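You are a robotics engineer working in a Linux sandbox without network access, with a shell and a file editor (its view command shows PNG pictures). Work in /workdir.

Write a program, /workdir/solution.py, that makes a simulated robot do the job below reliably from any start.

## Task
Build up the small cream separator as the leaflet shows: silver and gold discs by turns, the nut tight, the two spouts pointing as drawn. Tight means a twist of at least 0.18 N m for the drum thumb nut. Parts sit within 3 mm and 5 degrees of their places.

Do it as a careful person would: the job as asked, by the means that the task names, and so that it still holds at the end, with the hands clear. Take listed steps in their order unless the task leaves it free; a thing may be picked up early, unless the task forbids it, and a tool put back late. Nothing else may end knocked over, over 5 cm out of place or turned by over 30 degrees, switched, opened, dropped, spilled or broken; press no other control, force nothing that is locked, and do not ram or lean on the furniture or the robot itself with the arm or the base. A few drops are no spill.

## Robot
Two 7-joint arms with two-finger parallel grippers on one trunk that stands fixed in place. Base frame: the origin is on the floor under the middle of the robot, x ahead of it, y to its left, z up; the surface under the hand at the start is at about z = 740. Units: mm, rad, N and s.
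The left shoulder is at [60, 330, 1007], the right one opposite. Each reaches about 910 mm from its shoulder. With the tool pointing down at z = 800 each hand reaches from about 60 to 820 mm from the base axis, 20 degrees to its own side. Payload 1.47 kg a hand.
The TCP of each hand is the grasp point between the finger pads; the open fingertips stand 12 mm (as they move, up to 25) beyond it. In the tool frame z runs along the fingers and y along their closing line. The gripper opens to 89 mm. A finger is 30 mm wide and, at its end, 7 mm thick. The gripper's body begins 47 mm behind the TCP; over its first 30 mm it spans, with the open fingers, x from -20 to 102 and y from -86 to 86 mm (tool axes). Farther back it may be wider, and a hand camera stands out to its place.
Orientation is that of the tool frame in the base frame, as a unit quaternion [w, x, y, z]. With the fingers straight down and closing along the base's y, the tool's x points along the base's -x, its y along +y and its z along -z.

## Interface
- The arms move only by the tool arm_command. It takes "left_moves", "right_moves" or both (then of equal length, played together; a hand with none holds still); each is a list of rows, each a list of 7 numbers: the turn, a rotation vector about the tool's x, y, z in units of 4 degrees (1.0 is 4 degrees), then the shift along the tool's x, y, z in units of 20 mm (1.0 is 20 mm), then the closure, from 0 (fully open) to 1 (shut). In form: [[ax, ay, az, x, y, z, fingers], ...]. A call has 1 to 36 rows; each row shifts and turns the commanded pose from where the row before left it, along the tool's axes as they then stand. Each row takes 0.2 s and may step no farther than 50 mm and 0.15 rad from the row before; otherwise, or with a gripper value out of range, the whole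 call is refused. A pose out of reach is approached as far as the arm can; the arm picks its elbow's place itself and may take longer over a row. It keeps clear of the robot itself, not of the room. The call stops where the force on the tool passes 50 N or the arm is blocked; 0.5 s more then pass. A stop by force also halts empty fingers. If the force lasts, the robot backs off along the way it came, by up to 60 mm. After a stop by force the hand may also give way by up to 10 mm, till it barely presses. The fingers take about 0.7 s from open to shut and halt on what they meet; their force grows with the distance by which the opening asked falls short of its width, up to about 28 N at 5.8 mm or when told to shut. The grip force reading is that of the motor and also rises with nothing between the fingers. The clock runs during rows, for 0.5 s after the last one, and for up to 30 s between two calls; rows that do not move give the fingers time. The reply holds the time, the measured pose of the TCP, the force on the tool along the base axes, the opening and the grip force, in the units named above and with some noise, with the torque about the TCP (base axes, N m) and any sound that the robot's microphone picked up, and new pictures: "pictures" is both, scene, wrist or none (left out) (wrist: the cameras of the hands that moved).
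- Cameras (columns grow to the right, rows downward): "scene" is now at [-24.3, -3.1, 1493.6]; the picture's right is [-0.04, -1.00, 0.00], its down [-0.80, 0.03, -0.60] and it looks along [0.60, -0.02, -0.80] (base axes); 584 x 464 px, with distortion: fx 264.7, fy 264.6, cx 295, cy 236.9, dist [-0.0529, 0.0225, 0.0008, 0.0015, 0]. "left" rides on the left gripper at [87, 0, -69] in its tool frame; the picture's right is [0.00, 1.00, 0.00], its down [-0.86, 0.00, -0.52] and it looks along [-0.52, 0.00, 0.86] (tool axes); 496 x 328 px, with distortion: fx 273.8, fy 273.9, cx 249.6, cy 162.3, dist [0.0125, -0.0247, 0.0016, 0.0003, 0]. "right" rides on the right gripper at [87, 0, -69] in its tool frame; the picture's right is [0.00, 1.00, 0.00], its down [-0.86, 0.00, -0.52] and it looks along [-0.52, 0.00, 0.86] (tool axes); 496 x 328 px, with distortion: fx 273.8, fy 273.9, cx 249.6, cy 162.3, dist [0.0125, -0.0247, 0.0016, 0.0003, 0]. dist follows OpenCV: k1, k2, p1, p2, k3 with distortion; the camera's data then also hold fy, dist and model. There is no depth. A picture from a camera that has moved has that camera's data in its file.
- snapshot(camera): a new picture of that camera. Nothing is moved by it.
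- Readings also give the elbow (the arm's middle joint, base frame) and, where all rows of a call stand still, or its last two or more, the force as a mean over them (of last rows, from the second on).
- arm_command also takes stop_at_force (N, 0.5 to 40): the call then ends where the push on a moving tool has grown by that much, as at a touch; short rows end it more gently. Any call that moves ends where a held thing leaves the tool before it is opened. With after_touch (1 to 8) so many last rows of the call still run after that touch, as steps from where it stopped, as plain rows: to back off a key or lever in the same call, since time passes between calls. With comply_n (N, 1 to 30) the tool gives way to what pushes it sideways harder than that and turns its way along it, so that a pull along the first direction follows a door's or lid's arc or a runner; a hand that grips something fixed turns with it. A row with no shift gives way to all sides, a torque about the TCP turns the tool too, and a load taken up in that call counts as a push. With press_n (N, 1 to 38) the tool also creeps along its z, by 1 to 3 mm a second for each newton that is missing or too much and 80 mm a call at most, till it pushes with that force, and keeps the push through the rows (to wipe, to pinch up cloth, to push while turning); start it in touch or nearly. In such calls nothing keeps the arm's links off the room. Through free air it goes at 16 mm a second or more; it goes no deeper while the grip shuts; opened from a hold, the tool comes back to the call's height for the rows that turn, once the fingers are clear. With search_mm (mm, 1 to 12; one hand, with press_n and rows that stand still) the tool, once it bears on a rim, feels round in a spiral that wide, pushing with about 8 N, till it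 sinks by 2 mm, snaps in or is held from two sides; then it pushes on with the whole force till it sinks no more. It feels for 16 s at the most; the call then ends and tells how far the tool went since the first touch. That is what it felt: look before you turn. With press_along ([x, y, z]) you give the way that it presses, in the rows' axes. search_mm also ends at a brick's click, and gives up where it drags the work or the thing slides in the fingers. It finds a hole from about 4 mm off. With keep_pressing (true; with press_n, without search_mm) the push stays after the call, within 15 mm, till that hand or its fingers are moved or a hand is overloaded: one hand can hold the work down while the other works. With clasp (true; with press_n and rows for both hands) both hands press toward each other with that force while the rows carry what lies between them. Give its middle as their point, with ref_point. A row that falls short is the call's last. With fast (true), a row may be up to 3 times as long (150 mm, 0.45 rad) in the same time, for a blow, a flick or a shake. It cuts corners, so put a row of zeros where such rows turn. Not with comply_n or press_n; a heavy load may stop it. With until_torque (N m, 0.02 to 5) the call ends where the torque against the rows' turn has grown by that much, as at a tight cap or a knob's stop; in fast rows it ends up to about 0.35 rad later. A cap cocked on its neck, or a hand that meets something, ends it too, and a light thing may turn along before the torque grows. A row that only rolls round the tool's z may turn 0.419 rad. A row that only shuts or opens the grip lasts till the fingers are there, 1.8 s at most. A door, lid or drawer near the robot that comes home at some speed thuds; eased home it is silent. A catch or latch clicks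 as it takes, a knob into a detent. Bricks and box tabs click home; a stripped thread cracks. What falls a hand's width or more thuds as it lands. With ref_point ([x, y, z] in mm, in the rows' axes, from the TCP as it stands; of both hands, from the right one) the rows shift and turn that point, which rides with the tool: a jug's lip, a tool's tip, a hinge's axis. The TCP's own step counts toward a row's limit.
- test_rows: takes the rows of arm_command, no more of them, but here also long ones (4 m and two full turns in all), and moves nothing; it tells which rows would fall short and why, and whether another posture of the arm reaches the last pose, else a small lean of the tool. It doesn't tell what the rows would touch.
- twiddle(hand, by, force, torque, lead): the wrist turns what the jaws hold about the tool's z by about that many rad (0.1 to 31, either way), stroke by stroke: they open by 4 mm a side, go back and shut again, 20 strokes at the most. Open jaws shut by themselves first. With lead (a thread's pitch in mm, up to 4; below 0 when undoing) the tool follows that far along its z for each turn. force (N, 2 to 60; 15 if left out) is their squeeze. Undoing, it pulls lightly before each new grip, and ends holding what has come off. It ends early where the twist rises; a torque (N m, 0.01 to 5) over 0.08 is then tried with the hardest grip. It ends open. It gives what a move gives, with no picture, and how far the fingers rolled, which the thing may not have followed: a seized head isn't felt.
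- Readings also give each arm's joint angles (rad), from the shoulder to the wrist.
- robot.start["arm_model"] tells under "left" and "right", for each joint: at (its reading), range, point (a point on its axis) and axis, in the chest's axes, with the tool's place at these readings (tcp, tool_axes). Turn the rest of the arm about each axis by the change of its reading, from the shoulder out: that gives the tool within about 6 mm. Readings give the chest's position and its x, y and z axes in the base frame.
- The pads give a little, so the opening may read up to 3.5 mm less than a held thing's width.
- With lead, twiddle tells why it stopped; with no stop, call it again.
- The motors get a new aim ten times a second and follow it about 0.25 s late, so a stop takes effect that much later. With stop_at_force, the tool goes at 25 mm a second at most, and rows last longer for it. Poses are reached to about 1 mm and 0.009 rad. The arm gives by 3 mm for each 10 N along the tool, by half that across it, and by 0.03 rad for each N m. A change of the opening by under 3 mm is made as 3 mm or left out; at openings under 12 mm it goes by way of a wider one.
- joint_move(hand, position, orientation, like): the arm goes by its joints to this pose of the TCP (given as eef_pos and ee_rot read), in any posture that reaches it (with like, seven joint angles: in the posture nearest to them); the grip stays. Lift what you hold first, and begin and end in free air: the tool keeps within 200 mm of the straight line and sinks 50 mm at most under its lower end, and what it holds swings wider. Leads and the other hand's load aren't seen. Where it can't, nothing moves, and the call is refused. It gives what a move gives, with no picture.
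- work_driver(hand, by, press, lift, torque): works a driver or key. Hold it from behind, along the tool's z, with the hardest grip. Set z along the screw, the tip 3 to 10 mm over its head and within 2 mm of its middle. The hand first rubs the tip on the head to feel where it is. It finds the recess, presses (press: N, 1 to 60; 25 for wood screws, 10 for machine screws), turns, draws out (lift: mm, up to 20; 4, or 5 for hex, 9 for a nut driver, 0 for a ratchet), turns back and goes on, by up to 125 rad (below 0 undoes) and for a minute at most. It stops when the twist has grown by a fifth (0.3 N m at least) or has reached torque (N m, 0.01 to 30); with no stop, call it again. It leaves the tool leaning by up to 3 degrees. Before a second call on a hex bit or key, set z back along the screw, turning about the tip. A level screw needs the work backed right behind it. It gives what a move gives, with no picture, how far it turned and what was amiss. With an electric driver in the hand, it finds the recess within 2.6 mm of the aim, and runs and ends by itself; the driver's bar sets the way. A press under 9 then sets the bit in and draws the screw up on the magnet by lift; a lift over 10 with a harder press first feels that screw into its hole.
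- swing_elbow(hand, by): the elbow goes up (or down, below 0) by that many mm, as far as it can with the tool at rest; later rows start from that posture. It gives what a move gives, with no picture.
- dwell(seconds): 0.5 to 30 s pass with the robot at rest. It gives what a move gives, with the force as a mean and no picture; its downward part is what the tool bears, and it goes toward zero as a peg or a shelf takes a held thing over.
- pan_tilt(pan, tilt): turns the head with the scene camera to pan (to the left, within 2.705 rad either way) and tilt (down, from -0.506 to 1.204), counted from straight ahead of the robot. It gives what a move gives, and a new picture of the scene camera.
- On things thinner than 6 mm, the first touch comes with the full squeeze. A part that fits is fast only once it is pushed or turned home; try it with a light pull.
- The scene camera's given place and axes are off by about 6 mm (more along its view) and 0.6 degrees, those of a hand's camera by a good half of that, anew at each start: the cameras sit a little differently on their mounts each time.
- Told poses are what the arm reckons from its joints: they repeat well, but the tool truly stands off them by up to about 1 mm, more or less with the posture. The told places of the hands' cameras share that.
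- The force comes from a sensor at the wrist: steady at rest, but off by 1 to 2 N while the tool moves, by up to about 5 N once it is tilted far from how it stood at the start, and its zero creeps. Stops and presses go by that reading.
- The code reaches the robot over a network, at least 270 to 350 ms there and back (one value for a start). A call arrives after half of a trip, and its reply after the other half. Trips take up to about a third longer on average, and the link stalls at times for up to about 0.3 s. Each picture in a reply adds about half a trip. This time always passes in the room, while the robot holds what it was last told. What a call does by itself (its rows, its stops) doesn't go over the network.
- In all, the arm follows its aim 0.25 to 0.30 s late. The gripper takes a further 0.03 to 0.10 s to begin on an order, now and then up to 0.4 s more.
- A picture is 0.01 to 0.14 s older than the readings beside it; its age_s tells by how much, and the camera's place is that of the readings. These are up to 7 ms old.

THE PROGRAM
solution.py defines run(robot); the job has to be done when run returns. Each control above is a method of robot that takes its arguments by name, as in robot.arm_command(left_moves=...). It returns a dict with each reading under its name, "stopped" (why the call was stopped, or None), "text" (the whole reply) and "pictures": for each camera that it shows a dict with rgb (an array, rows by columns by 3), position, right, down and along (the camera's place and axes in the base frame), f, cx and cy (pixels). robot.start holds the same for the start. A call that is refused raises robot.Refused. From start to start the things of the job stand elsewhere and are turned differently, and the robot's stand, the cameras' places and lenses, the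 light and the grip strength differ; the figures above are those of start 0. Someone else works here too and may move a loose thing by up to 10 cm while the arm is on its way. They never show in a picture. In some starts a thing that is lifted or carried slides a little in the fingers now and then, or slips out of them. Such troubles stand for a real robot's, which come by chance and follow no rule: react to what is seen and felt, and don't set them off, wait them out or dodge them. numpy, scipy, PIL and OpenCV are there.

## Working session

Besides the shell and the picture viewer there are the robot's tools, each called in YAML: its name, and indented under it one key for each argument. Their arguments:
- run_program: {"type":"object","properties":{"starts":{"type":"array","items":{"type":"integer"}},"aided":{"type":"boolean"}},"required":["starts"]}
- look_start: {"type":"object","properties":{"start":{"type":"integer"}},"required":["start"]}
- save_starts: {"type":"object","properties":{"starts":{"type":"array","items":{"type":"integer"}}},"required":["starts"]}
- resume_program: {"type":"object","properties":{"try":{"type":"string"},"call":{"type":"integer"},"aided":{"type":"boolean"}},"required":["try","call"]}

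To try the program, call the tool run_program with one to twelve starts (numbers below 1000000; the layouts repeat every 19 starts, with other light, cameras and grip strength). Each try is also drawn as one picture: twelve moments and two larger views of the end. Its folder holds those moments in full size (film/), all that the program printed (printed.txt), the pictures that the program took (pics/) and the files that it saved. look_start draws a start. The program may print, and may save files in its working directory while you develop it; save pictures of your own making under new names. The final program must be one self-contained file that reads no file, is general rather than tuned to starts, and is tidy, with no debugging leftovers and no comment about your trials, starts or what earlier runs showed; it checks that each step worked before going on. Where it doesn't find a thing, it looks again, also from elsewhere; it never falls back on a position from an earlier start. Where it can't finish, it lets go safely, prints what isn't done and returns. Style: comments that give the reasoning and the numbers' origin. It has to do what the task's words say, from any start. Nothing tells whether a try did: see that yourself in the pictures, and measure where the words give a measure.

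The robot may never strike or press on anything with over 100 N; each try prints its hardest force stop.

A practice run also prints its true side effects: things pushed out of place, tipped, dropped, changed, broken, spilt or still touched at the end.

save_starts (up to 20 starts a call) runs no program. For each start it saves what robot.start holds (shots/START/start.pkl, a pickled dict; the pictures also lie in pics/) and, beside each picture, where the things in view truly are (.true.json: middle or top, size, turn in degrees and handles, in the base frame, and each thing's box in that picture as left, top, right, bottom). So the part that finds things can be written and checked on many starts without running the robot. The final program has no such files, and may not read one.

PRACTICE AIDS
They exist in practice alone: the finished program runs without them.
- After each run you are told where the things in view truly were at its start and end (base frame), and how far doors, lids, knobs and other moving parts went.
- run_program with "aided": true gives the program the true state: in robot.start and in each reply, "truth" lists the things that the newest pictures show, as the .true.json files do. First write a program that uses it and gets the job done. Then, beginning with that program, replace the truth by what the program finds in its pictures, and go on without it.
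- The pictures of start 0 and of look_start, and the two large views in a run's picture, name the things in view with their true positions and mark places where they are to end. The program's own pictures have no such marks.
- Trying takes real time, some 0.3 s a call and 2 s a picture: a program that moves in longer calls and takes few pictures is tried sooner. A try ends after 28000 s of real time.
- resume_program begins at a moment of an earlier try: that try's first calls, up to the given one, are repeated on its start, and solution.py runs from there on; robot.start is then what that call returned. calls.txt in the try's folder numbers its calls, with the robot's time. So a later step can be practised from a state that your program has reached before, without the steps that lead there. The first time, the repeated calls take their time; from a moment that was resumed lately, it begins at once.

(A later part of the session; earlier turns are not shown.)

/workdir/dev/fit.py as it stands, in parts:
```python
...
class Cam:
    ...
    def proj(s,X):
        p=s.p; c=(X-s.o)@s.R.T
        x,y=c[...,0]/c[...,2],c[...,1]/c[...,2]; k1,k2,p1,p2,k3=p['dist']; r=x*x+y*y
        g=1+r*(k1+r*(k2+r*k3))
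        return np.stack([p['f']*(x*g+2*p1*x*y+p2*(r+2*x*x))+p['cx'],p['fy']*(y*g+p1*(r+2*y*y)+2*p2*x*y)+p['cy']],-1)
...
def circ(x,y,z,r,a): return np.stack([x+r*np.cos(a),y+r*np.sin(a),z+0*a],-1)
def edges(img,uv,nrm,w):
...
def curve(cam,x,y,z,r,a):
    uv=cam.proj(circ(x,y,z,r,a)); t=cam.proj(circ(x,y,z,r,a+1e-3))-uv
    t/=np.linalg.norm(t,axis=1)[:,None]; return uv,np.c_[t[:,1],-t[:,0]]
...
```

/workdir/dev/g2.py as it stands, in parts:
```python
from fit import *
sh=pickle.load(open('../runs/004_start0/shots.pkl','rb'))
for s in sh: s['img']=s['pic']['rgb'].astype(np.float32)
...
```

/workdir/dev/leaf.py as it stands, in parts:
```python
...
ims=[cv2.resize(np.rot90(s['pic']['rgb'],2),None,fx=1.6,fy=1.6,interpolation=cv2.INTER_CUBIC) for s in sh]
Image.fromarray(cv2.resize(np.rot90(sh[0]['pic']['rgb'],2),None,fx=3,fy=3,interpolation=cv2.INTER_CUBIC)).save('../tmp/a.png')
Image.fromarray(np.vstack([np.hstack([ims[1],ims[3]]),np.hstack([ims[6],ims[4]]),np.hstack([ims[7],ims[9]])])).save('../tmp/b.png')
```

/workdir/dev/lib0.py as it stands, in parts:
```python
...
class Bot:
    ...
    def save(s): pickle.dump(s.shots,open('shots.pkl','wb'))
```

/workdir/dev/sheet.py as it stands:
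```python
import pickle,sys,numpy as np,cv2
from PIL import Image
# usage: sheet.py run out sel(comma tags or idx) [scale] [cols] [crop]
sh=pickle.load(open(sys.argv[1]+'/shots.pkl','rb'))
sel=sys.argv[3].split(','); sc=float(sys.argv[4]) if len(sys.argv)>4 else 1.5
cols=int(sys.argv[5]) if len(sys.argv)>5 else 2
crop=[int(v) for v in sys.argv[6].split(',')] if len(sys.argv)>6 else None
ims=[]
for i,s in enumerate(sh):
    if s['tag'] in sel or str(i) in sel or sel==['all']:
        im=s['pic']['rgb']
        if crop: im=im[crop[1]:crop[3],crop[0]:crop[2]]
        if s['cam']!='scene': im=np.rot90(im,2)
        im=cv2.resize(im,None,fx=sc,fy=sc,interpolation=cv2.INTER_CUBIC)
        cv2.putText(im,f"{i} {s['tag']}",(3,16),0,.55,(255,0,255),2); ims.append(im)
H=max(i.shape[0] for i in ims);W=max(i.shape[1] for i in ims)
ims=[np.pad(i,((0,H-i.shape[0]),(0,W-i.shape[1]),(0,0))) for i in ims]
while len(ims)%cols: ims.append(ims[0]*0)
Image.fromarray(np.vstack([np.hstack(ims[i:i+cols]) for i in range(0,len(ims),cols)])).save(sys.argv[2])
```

```bash
cd /workdir; grep -v "^left_\|^right_[ewtf]\|^chest\|^head\|^STOP" runs/005_start0/printed.txt | cut -c1-170 | head -56; python3 dev/sheet.py runs/005_start0 tmp/a.png side0_0,side0_0.7,side0_1,side90_0,side90_0.7,side90_1 2 3 130,0,380,328;  python3 dev/sheet.py runs/005_start0 tmp/b.png 0,2,4,6 1.5 2
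```

```text
jm [449.6, -250.3, 999.9] [-0.001, 1.0, 0.0, -0.001] [-0.1, -0.1, -0.2] 88.7 0.0 3.9
time_s: 3.9
right_joint angles: [0.222, -0.26, -0.019, 2.215, -0.003, 1.187, 0.204]
zero [449.7, -250.2, 1000.1] [-0.001, 1.0, 0.001, -0.001] [-0.2, -0.1, -0.1] 88.7 0.2 5.2
zero [449.6, -250.2, 1000.1] [-0.001, 1.0, 0.001, -0.001] [-0.2, 0.0, -0.2] 88.7 0.0 6.4
zero [449.6, -250.2, 1000.1] [-0.001, 1.0, 0.001, -0.001] [-0.2, -0.1, -0.1] 88.7 0.0 7.7
dwell [449.6, -250.2, 1000.1] [-0.001, 1.0, 0.001, -0.001] [-0.2, -0.1, -0.1] 88.7 0.2 9.6
x0.2 [449.6, -250.2, 1000.1] [-0.001, 1.0, 0.001, -0.001] [-0.1, -0.1, -0.1] 88.7 0.0 10.6
x0.2 [450.9, -250.3, 1000.1] [-0.001, 1.0, 0.001, -0.001] [-0.1, 0.0, 0.0] 88.7 0.0 11.7
x0.2 [450.8, -250.2, 1000.2] [-0.001, 1.0, 0.001, -0.001] [-0.2, 0.0, 0.0] 88.7 0.1 12.8
x0.5 [450.8, -250.2, 1000.1] [-0.001, 1.0, 0.001, -0.001] [-0.1, 0.0, 0.0] 88.7 0.1 13.8
x0.5 [451.7, -250.3, 1000.1] [-0.001, 1.0, 0.001, -0.001] [-0.3, -0.1, 0.0] 88.7 0.1 14.9
x-0.5 [450.9, -250.1, 1000.0] [-0.001, 1.0, 0.001, -0.001] [-0.1, 0.1, 0.0] 88.7 0.2 15.9
x-1 [449.6, -250.0, 1000.1] [-0.001, 1.0, 0.001, -0.001] [-0.1, 0.0, -0.1] 88.7 0.1 17.0
x-2 [448.5, -250.3, 999.8] [-0.001, 1.0, 0.002, -0.001] [-0.4, 0.0, 0.0] 88.7 0.1 18.1
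y0.2 [448.5, -250.3, 999.9] [-0.001, 1.0, 0.001, -0.001] [-0.2, 0.1, 0.0] 88.7 0.1 19.2
y0.2 [448.5, -250.3, 999.9] [-0.001, 1.0, 0.001, -0.001] [-0.2, 0.0, 0.1] 88.7 0.0 20.3
y0.2 [448.5, -250.3, 999.9] [-0.001, 1.0, 0.001, -0.001] [-0.2, 0.1, -0.1] 88.7 0.1 21.4
y-0.5 [448.5, -250.3, 999.9] [-0.001, 1.0, 0.001, -0.001] [-0.3, 0.1, -0.1] 88.7 0.1 22.4
y-0.5 [448.5, -250.3, 999.9] [-0.001, 1.0, 0.001, -0.001] [-0.3, 0.1, 0.0] 88.7 0.0 23.5
 right at [ 451.   -50.1 1000.3] err [ 1.  -0.1  0.3] F [-0.1, 0.0, 0.1] gap 88.7 t 26.4
dwell [450.9, -50.0, 1000.2] [0.0, 1.0, 0.001, -0.001] [-0.2, 0.1, 0.1] 88.7 0.0 27.7
dwell [450.9, -50.0, 1000.2] [0.0, 1.0, 0.001, -0.001] [-0.2, 0.1, 0.2] 88.7 0.1 29.1
dwell [450.9, -50.0, 1000.2] [0.0, 1.0, 0.001, -0.001] [-0.2, 0.1, 0.1] 88.7 0.2 30.4
 right at [ 449.3  -49.2 1000.1] err [-0.7  0.8  0.1] F [-0.3, -0.1, -0.1] gap 88.7 t 32.3
dwell [449.4, -49.3, 1000.0] [0.0, 1.0, -0.004, 0.003] [-0.3, -0.1, 0.0] 88.7 0.1 33.6
jml [449.8, 136.0, 1099.3] [0.347, 0.614, 0.617, -0.348] [-1.9, 1.9, -0.6] 88.7 0.1 36.3
time_s: 36.3
right_joint angles: [0.393, 0.01, 0.236, 1.934, -0.007, 1.19, 0.637]
 right at [ 449.7  -50.1 1000.1] err [-0.3 -0.1  0.1] F [-0.4, 0.2, -0.1] gap 88.7 t 37.4
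own0 [449.6, -50.0, 1000.0] [0.0, 1.0, 0.001, -0.001] [-0.4, 0.1, -0.1] 88.7 0.1 38.9
own0.35 [449.6, -50.0, 1000.0] [0.0, 1.0, 0.001, -0.001] [-0.3, 0.1, -0.1] 58.0 0.1 41.5
own0.7 [449.6, -50.0, 1000.0] [0.0, 1.0, 0.001, -0.001] [-0.2, 0.2, -0.1] 26.7 0.0 43.8
own1 [449.6, -50.0, 1000.0] [0.0, 1.0, 0.001, -0.001] [-0.3, 0.2, 0.0] 0.0 22.4 46.3
 right at [ 449.6  -49.9 1000.2] err [-0.4  0.1  0.2] F [-0.4, 0.2, 0.0] gap 0.0 t 50.5
own0 [449.7, -49.7, 1000.2] [0.0, 0.707, 0.707, 0.0] [-0.3, 0.2, 0.0] 88.7 0.0 52.5
own0.35 [449.7, -49.7, 1000.2] [0.0, 0.707, 0.707, 0.0] [-0.3, 0.1, 0.0] 57.7 0.0 54.9
own0.7 [449.7, -49.7, 1000.2] [0.0, 0.707, 0.707, 0.0] [-0.4, 0.0, -0.1] 26.7 0.2 57.4
own1 [449.7, -49.7, 1000.2] [0.0, 0.707, 0.707, 0.0] [-0.4, 0.0, 0.0] 0.0 22.5 59.8
 right at [ 560.5 -260.9  800.5] err [ 0.5 -0.9  0.5] F [-0.4, 0.1, -0.1] gap 0.0 t 65.3
 right at [ 560.4 -260.   779.9] err [ 0.4  0.  -0.1] F [-0.5, -0.9, -0.3] gap 0.0 t 66.6
 right at [ 560.4 -259.6  764.4] err [ 0.4  0.4 19.4] F [-0.3, 0.0, 0.4] gap 0.0 t 69.5
['time_s: 69.5', "right joints allow a turn about the tool's z of: [3.665, -3.84]", "stopped in row 10 (right hand): the force on the tool changed by as much as was asked
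rest [560.4, -259.6, 764.4] [0.002, 1.0, 0.002, 0.0] [-0.2, -0.1, 0.2] 0.0 23.0 70.8
 right at [ 559.4 -259.7  784.7] err [-0.6  0.3 -0.3] F [-0.4, 0.2, 0.0] gap 0.0 t 71.9
 right at [ 560.1 -260.4  780.1] err [ 0.1 -0.4  0.1] F [-0.4, 0.1, 0.2] gap 26.7 t 73.5
 right at [ 560.4 -260.2  765.2] err [ 0.4 -0.2 20.2] F [-0.4, 0.1, 0.4] gap 26.7 t 76.3
['time_s: 76.3', "right joints allow a turn about the tool's z of: [3.665, -3.84]", "stopped in row 10 (right hand): the force on the tool changed by as much as was asked
rest [560.4, -260.2, 765.2] [-0.002, 1.0, -0.003, 0.001] [-0.5, 0.1, 0.4] 26.7 0.1 77.6
 right at [ 559.8 -260.2  784.7] err [-0.2 -0.2 -0.3] F [-0.2, 0.0, 0.0] gap 26.7 t 78.7
 right at [ 560.2 -259.7  779.8] err [ 0.2  0.3 -0.2] F [-0.2, 0.2, 0.1] gap 58.0 t 80.3
 right at [ 560.5 -259.9  761.6] err [ 0.5  0.1 16.6] F [-0.6, 0.1, 0.7] gap 58.0 t 83.5
['time_s: 83.5', "right joints allow a turn about the tool's z of: [3.665, -3.84]", "stopped in row 12 (right hand): the force on the tool changed by as much as was asked
rest [560.5, -259.8, 761.6] [0.0, 1.0, -0.001, 0.0] [-0.4, 0.1, 0.3] 58.0 0.4 84.8
 right at [ 558.8 -260.2  784.6] err [-1.2 -0.2 -0.4] F [-0.3, 0.2, -0.2] gap 58.0 t 86.0
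 right at [ 560.4 -260.3  780.3] err [ 0.4 -0.3  0.3] F [-0.2, 0.1, 0.0] gap 88.7 t 87.0
```

View /workdir/tmp/a.png

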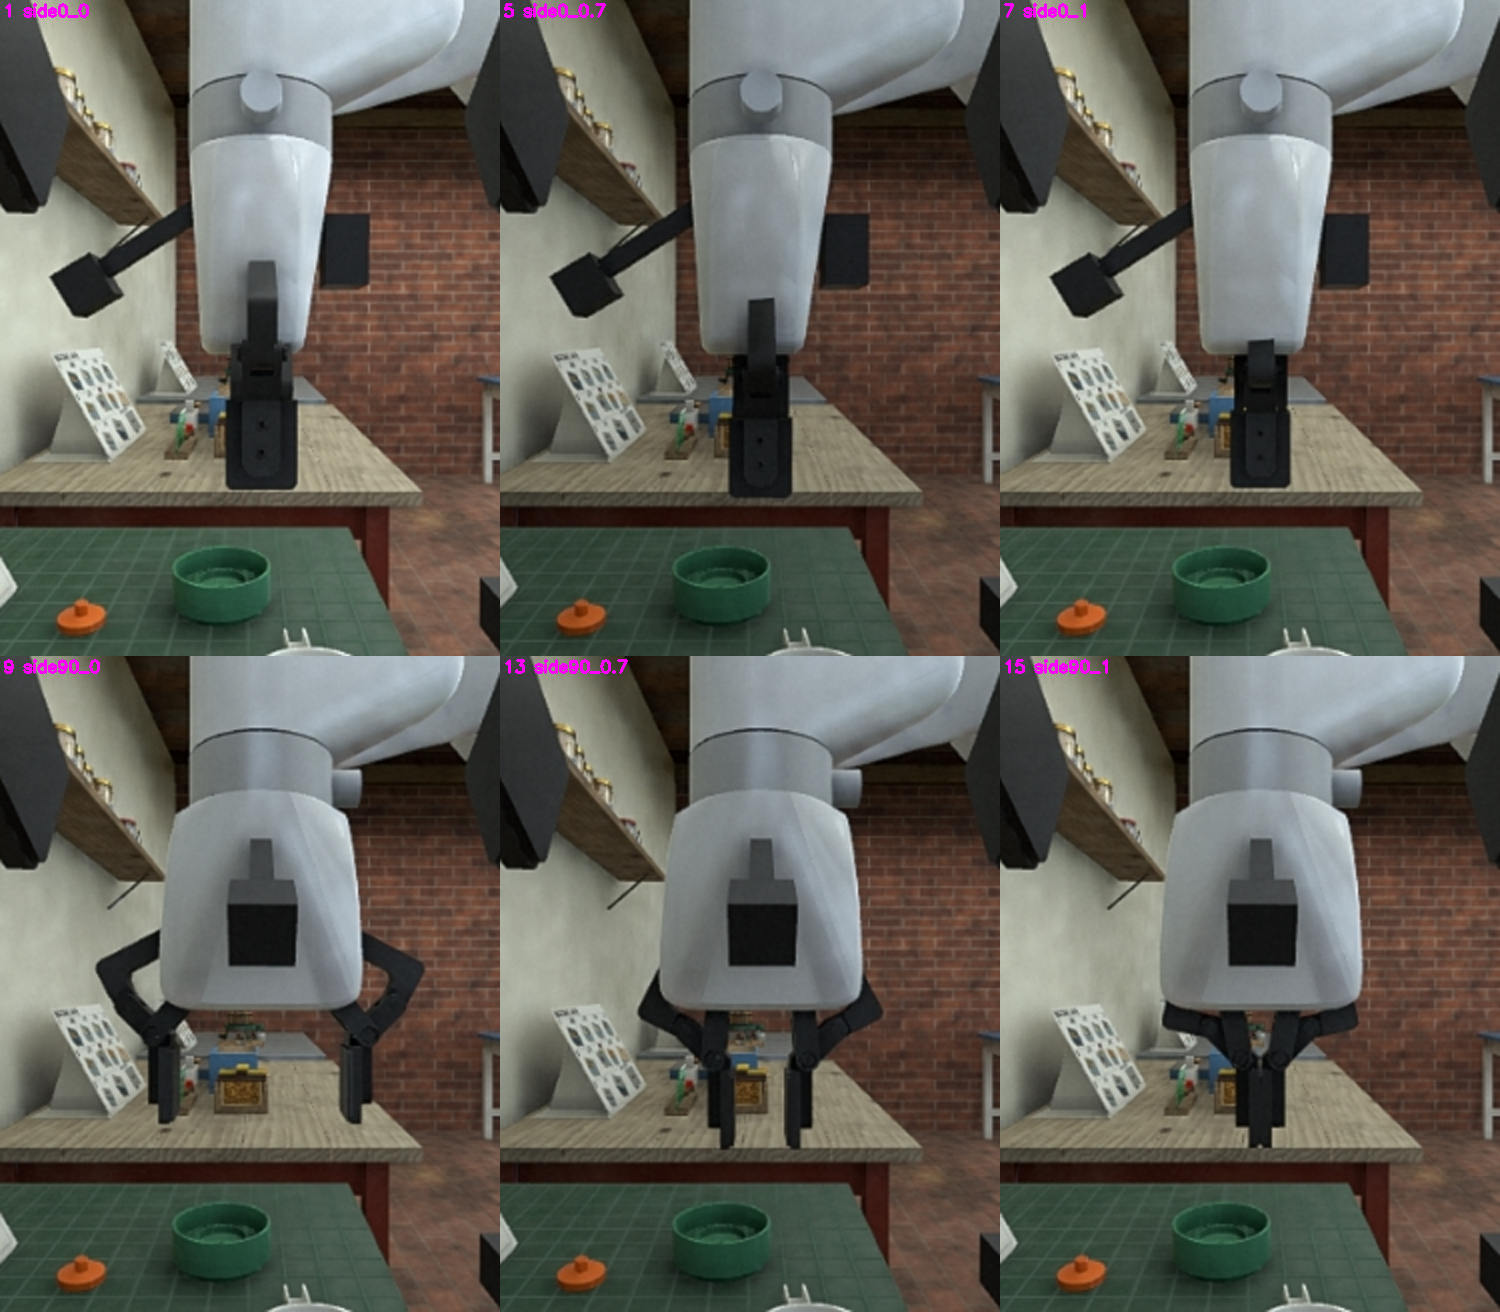

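View /workdir/tmp/b.png

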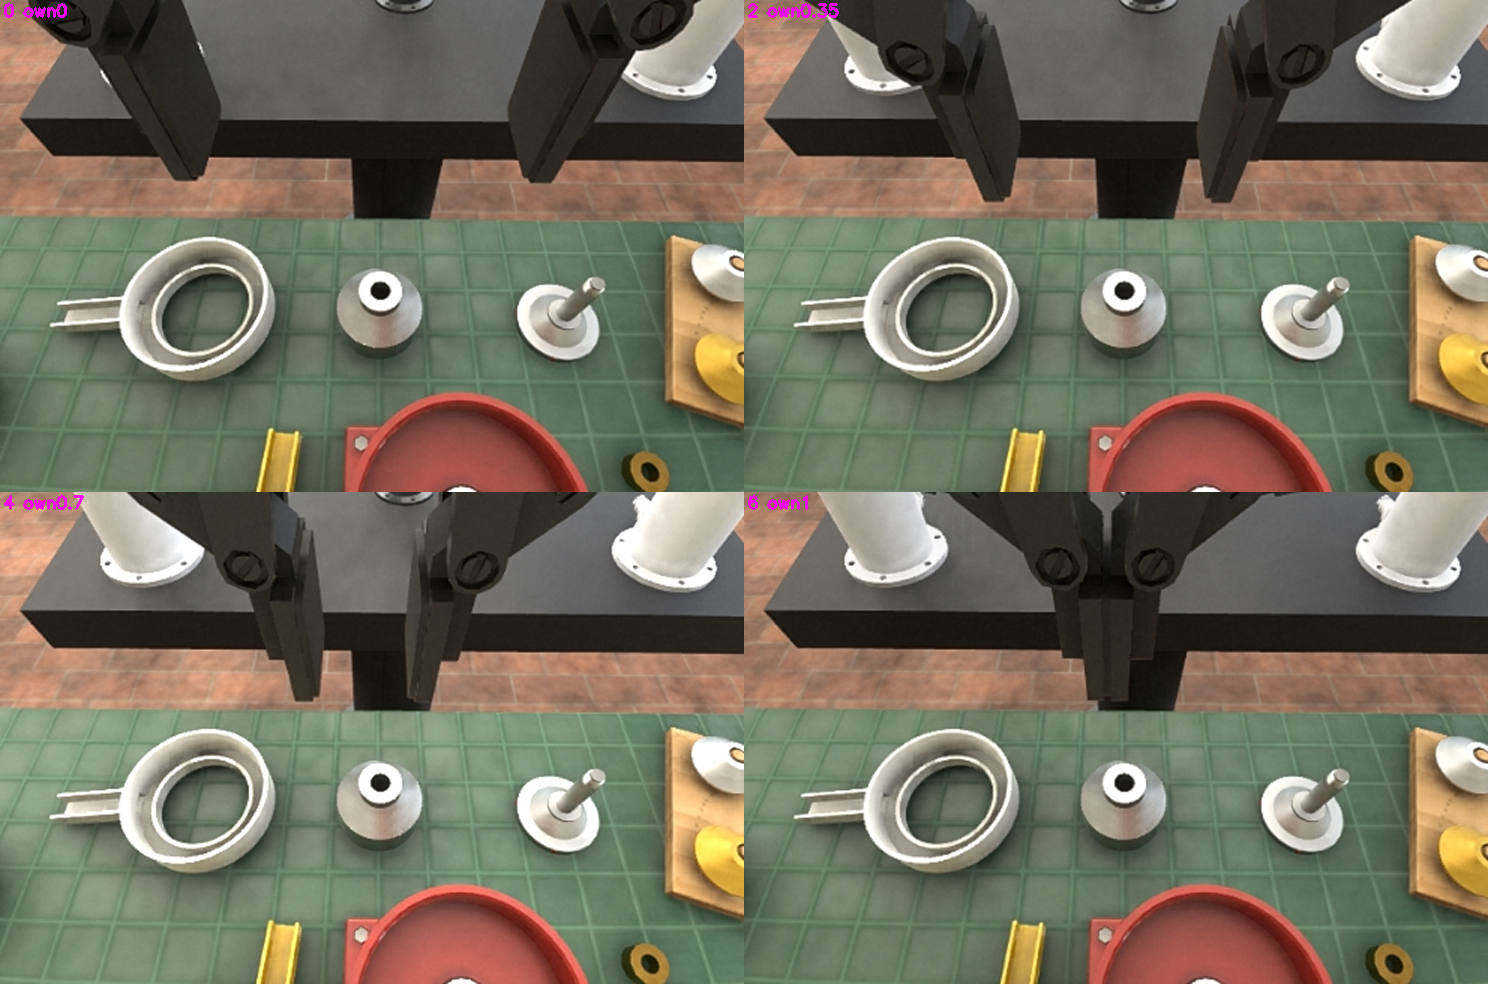

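```bash
cd /workdir; cat > dev/g3.py <<'E'
import os; os.environ['OMP_NUM_THREADS']='1'; os.environ['OPENBLAS_NUM_THREADS']='1'
from fit import *
sh=pickle.load(open('../runs/004_start0/shots.pkl','rb'))
for s in sh: s['img']=s['pic']['rgb'].astype(np.float32)
xg,_,_=pickle.load(open('g2.pkl','rb'))
F,N='all','near'
parts={
 'stand':dict(xy=[550.3,0.3],views=[0,1,2,3,4],c=[(57.5,851.7,F),(53.9,851.7,F),(15.4,832.6,F),(53.9,828,'far')]),
 'hood':dict(xy=[409,-39.5],views=[5,6,7],c=[(16,800,F),(7.5,800,F),(34,773,N),(16,790,N),(34,740,N)]),
 'milk':dict(xy=[406.6,-185.5],views=[8,9,10],c=[(57,778,F),(53.8,778,F),(40,760,'far'),(37,760,'far')]),
 'chamber':dict(xy=[492.5,-397.6],views=[13,14,15],c=[(57,785,F),(53.7,785,F),(30,758,'far'),(27,758,'far'),(4.5,752,F),(53.7,751,'far')]),
 'float':dict(xy=[641,-352],views=[17,18],c=[(25,750,N),(7,764,F),(25,740,N)]),
 'base':dict(xy=[410.2,111.4],views=[19,20,21,22],c=[(34,747,F),(24,747,F),(13,759,N),(5.5,818,F),(34,741,N)]),
 'nut':dict(xy=[524.5,148.4],views=[23,24,25],c=[(13.3,753,F),(6.2,753,F)]),
 'silver':dict(xy=[401.3,343.3],views=[26,27,28],c=[(13.1,778.8,F),(7.7,778.8,F),(28,763.5,N),(5,780,F)]),
 'top':dict(xy=[514,396],views=[31,32,33],c=[(11,789,F),(7.7,789,F),(28.5,763,N),(11,779,N)]),
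 'tank':dict(xy=[797,232.5],views=[34,35,36],c=[(11.8,848,F),(83,836,F),(80,836,F)]),
}
np.set_printoptions(precision=1,suppress=True,linewidth=200)
tiles=[]
for n,p in parts.items():
    V=p['views']; nc=len(p['c']); x0=np.r_[[v for c in p['c'] for v in c[:2]],np.zeros(3*len(V))]; x=x0.copy()
    W=np.r_[np.full(2*nc,1/3.),np.full(3*len(V),3.)]
    C=[Cam(sh[v]['pic'],xg[:6] if sh[v]['cam']=='right' else xg[6:12]) for v in V]
    def ang(k,c):
        a0=np.arctan2(*(c.o[:2]-p['xy'])[::-1]); return a0+(np.linspace(-np.pi,np.pi,72,endpoint=False) if k==F else np.linspace(-1.3,1.3,40)+(np.pi if k=='far' else 0))
    def P(x,i,j): d=x[2*nc+3*i:2*nc+3*i+3]; return p['xy'][0]+d[0],p['xy'][1]+d[1],x[2*j+1]+d[2],x[2*j]
    for w in (4,3.5,3,2.5,2,2,1.5,1.5):
        obs=[]
        for j,c in enumerate(p['c']):
            for i,v in enumerate(V):
                a=ang(c[2],C[i]); uv,nr=curve(C[i],*P(x,i,j),a); e,ok,g=edges(sh[v]['img'],uv,nr,w); obs.append((i,j,a[ok],e[ok],nr[ok]))
        res=lambda x:np.concatenate([((C[i].proj(circ(*P(x,i,j),a))-e)*nr).sum(1) for i,j,a,e,nr in obs]+[(x-x0)*W])
        r=least_squares(res,x,loss='cauchy',f_scale=w/4,max_nfev=15); x=r.x
    print(n,[(round(float(a),2),round(float(b),1)) for a,b in x[:2*nc].reshape(-1,2)],round(np.median(abs(r.fun)),2),x[2*nc:])
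    i=len(V)-1 if n not in('stand','base') else 2 if n=='stand' else 3
    cur=[curve(C[i],*P(x,i,j),ang(c[2],C[i])[::2])[0] for j,c in enumerate(p['c'])]
    # rectify the picture on the vertical plane through the axis, facing the camera
    d=x[2*nc+3*i:2*nc+3*i+3]; o=np.r_[p['xy'],0]+d; f=C[i].o-o; f[2]=0; f/=np.linalg.norm(f); s=np.array([-f[1],f[0],0])
    half={'stand':75,'tank':90,'milk':66,'chamber':66}.get(n,45); k=380/(2*half)
    z0=735 if n!='stand' else 735
    rr,zz=np.meshgrid((np.arange(380)-190)/k,z0+(380-np.arange(380))/k)
    uv=C[i].proj(o+rr[...,None]*s+zz[...,None]*np.array([0,0,1.])).astype(np.float32)
    im=cv2.remap(sh[V[i]]['pic']['rgb'],uv[...,0],uv[...,1],cv2.INTER_CUBIC)
    for z in range(740,900,10):
        v=int(round(380-(z-z0)*k)); im[max(v,0):max(v+1,0),::6]=255; cv2.putText(im,str(z),(0,v),0,.35,(255,255,0),1)
    for r_ in range(-80,81,10):
        u=int(round(190+r_*k)); 
        if 0<=u<380: im[::6,u]=255
    tiles.append(im)
tiles=tiles[:6]+tiles[7:]
Image.fromarray(np.vstack([np.hstack(tiles[i:i+3]) for i in (0,3,6)])).resize((1482,1482),Image.BICUBIC).save('../tmp/a.png')
E
cd dev; time python3 g3.py
```

```text
stand [(57.77, 851.9), (53.86, 851.9), (15.46, 832.9), (52.86, 829.5)] 0.19 [ 0.1 -0.   1.1  0.1 -0.2  0.  -0.3  0.5  0.1  0.1 -0.  -0.6 -0.1  0.1 -0.2]
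hood [(16.02, 800.1), (7.55, 800.1), (33.98, 771.4), (16.68, 790.9), (34.07, 739.8)] 0.13 [-0.2  0.6  0.3  0.6 -0.3 -0.  -0.2  0.  -0. ]
milk [(56.66, 778.4), (53.32, 778.4), (40.73, 760.4), (37.61, 760.3)] 0.1 [ 0.1 -0.  -0.3 -0.9  0.5  0.   0.1 -0.   0.1]
chamber [(56.82, 784.9), (53.72, 784.9), (29.73, 756.5), (26.38, 758.7), (4.81, 758.8), (54.68, 752.4)] 0.11 [ 0.1  0.  -0.5  0.  -0.  -0.  -0.8 -0.4  0.4]
float [(24.89, 750.0), (6.82, 763.7), (24.93, 742.2)] 0.1 [ 0.5  1.3 -0.1 -0.   1.1  0.1]
base [(34.0, 746.9), (24.12, 747.5), (13.24, 758.8), (5.4, 817.8), (33.99, 746.9)] 0.15 [ 0.3 -0.2 -0.5 -0.  -0.2 -0.1 -0.1 -0.   0.1  0.   0.4  0.7]
nut [(13.42, 752.8), (6.29, 752.8)] 0.12 [-0.  -0.  -0.  -0.   1.3  0.1  0.  -0.2 -0. ]
silver [(13.09, 778.6), (7.73, 778.5), (28.16, 763.4), (5.07, 779.5)] 0.09 [-0.3  0.1 -0.  -0.5 -0.2  0.7  0.   0.2 -0. ]
top [(11.37, 788.8), (7.76, 788.8), (28.73, 763.0), (11.33, 777.7)] 0.11 [ 0.1 -0.4 -0.  -0.   0.2  0.3 -0.  -0.1 -0.1]
tank [(11.89, 847.2), (82.21, 836.1), (79.74, 836.0)] 0.22 [-0.2 -0.3  0.3  0.1 -0.6 -0.   0.   0.  -0.3]
real	0m9.455s
user	0m8.962s
sys	0m0.344s
```

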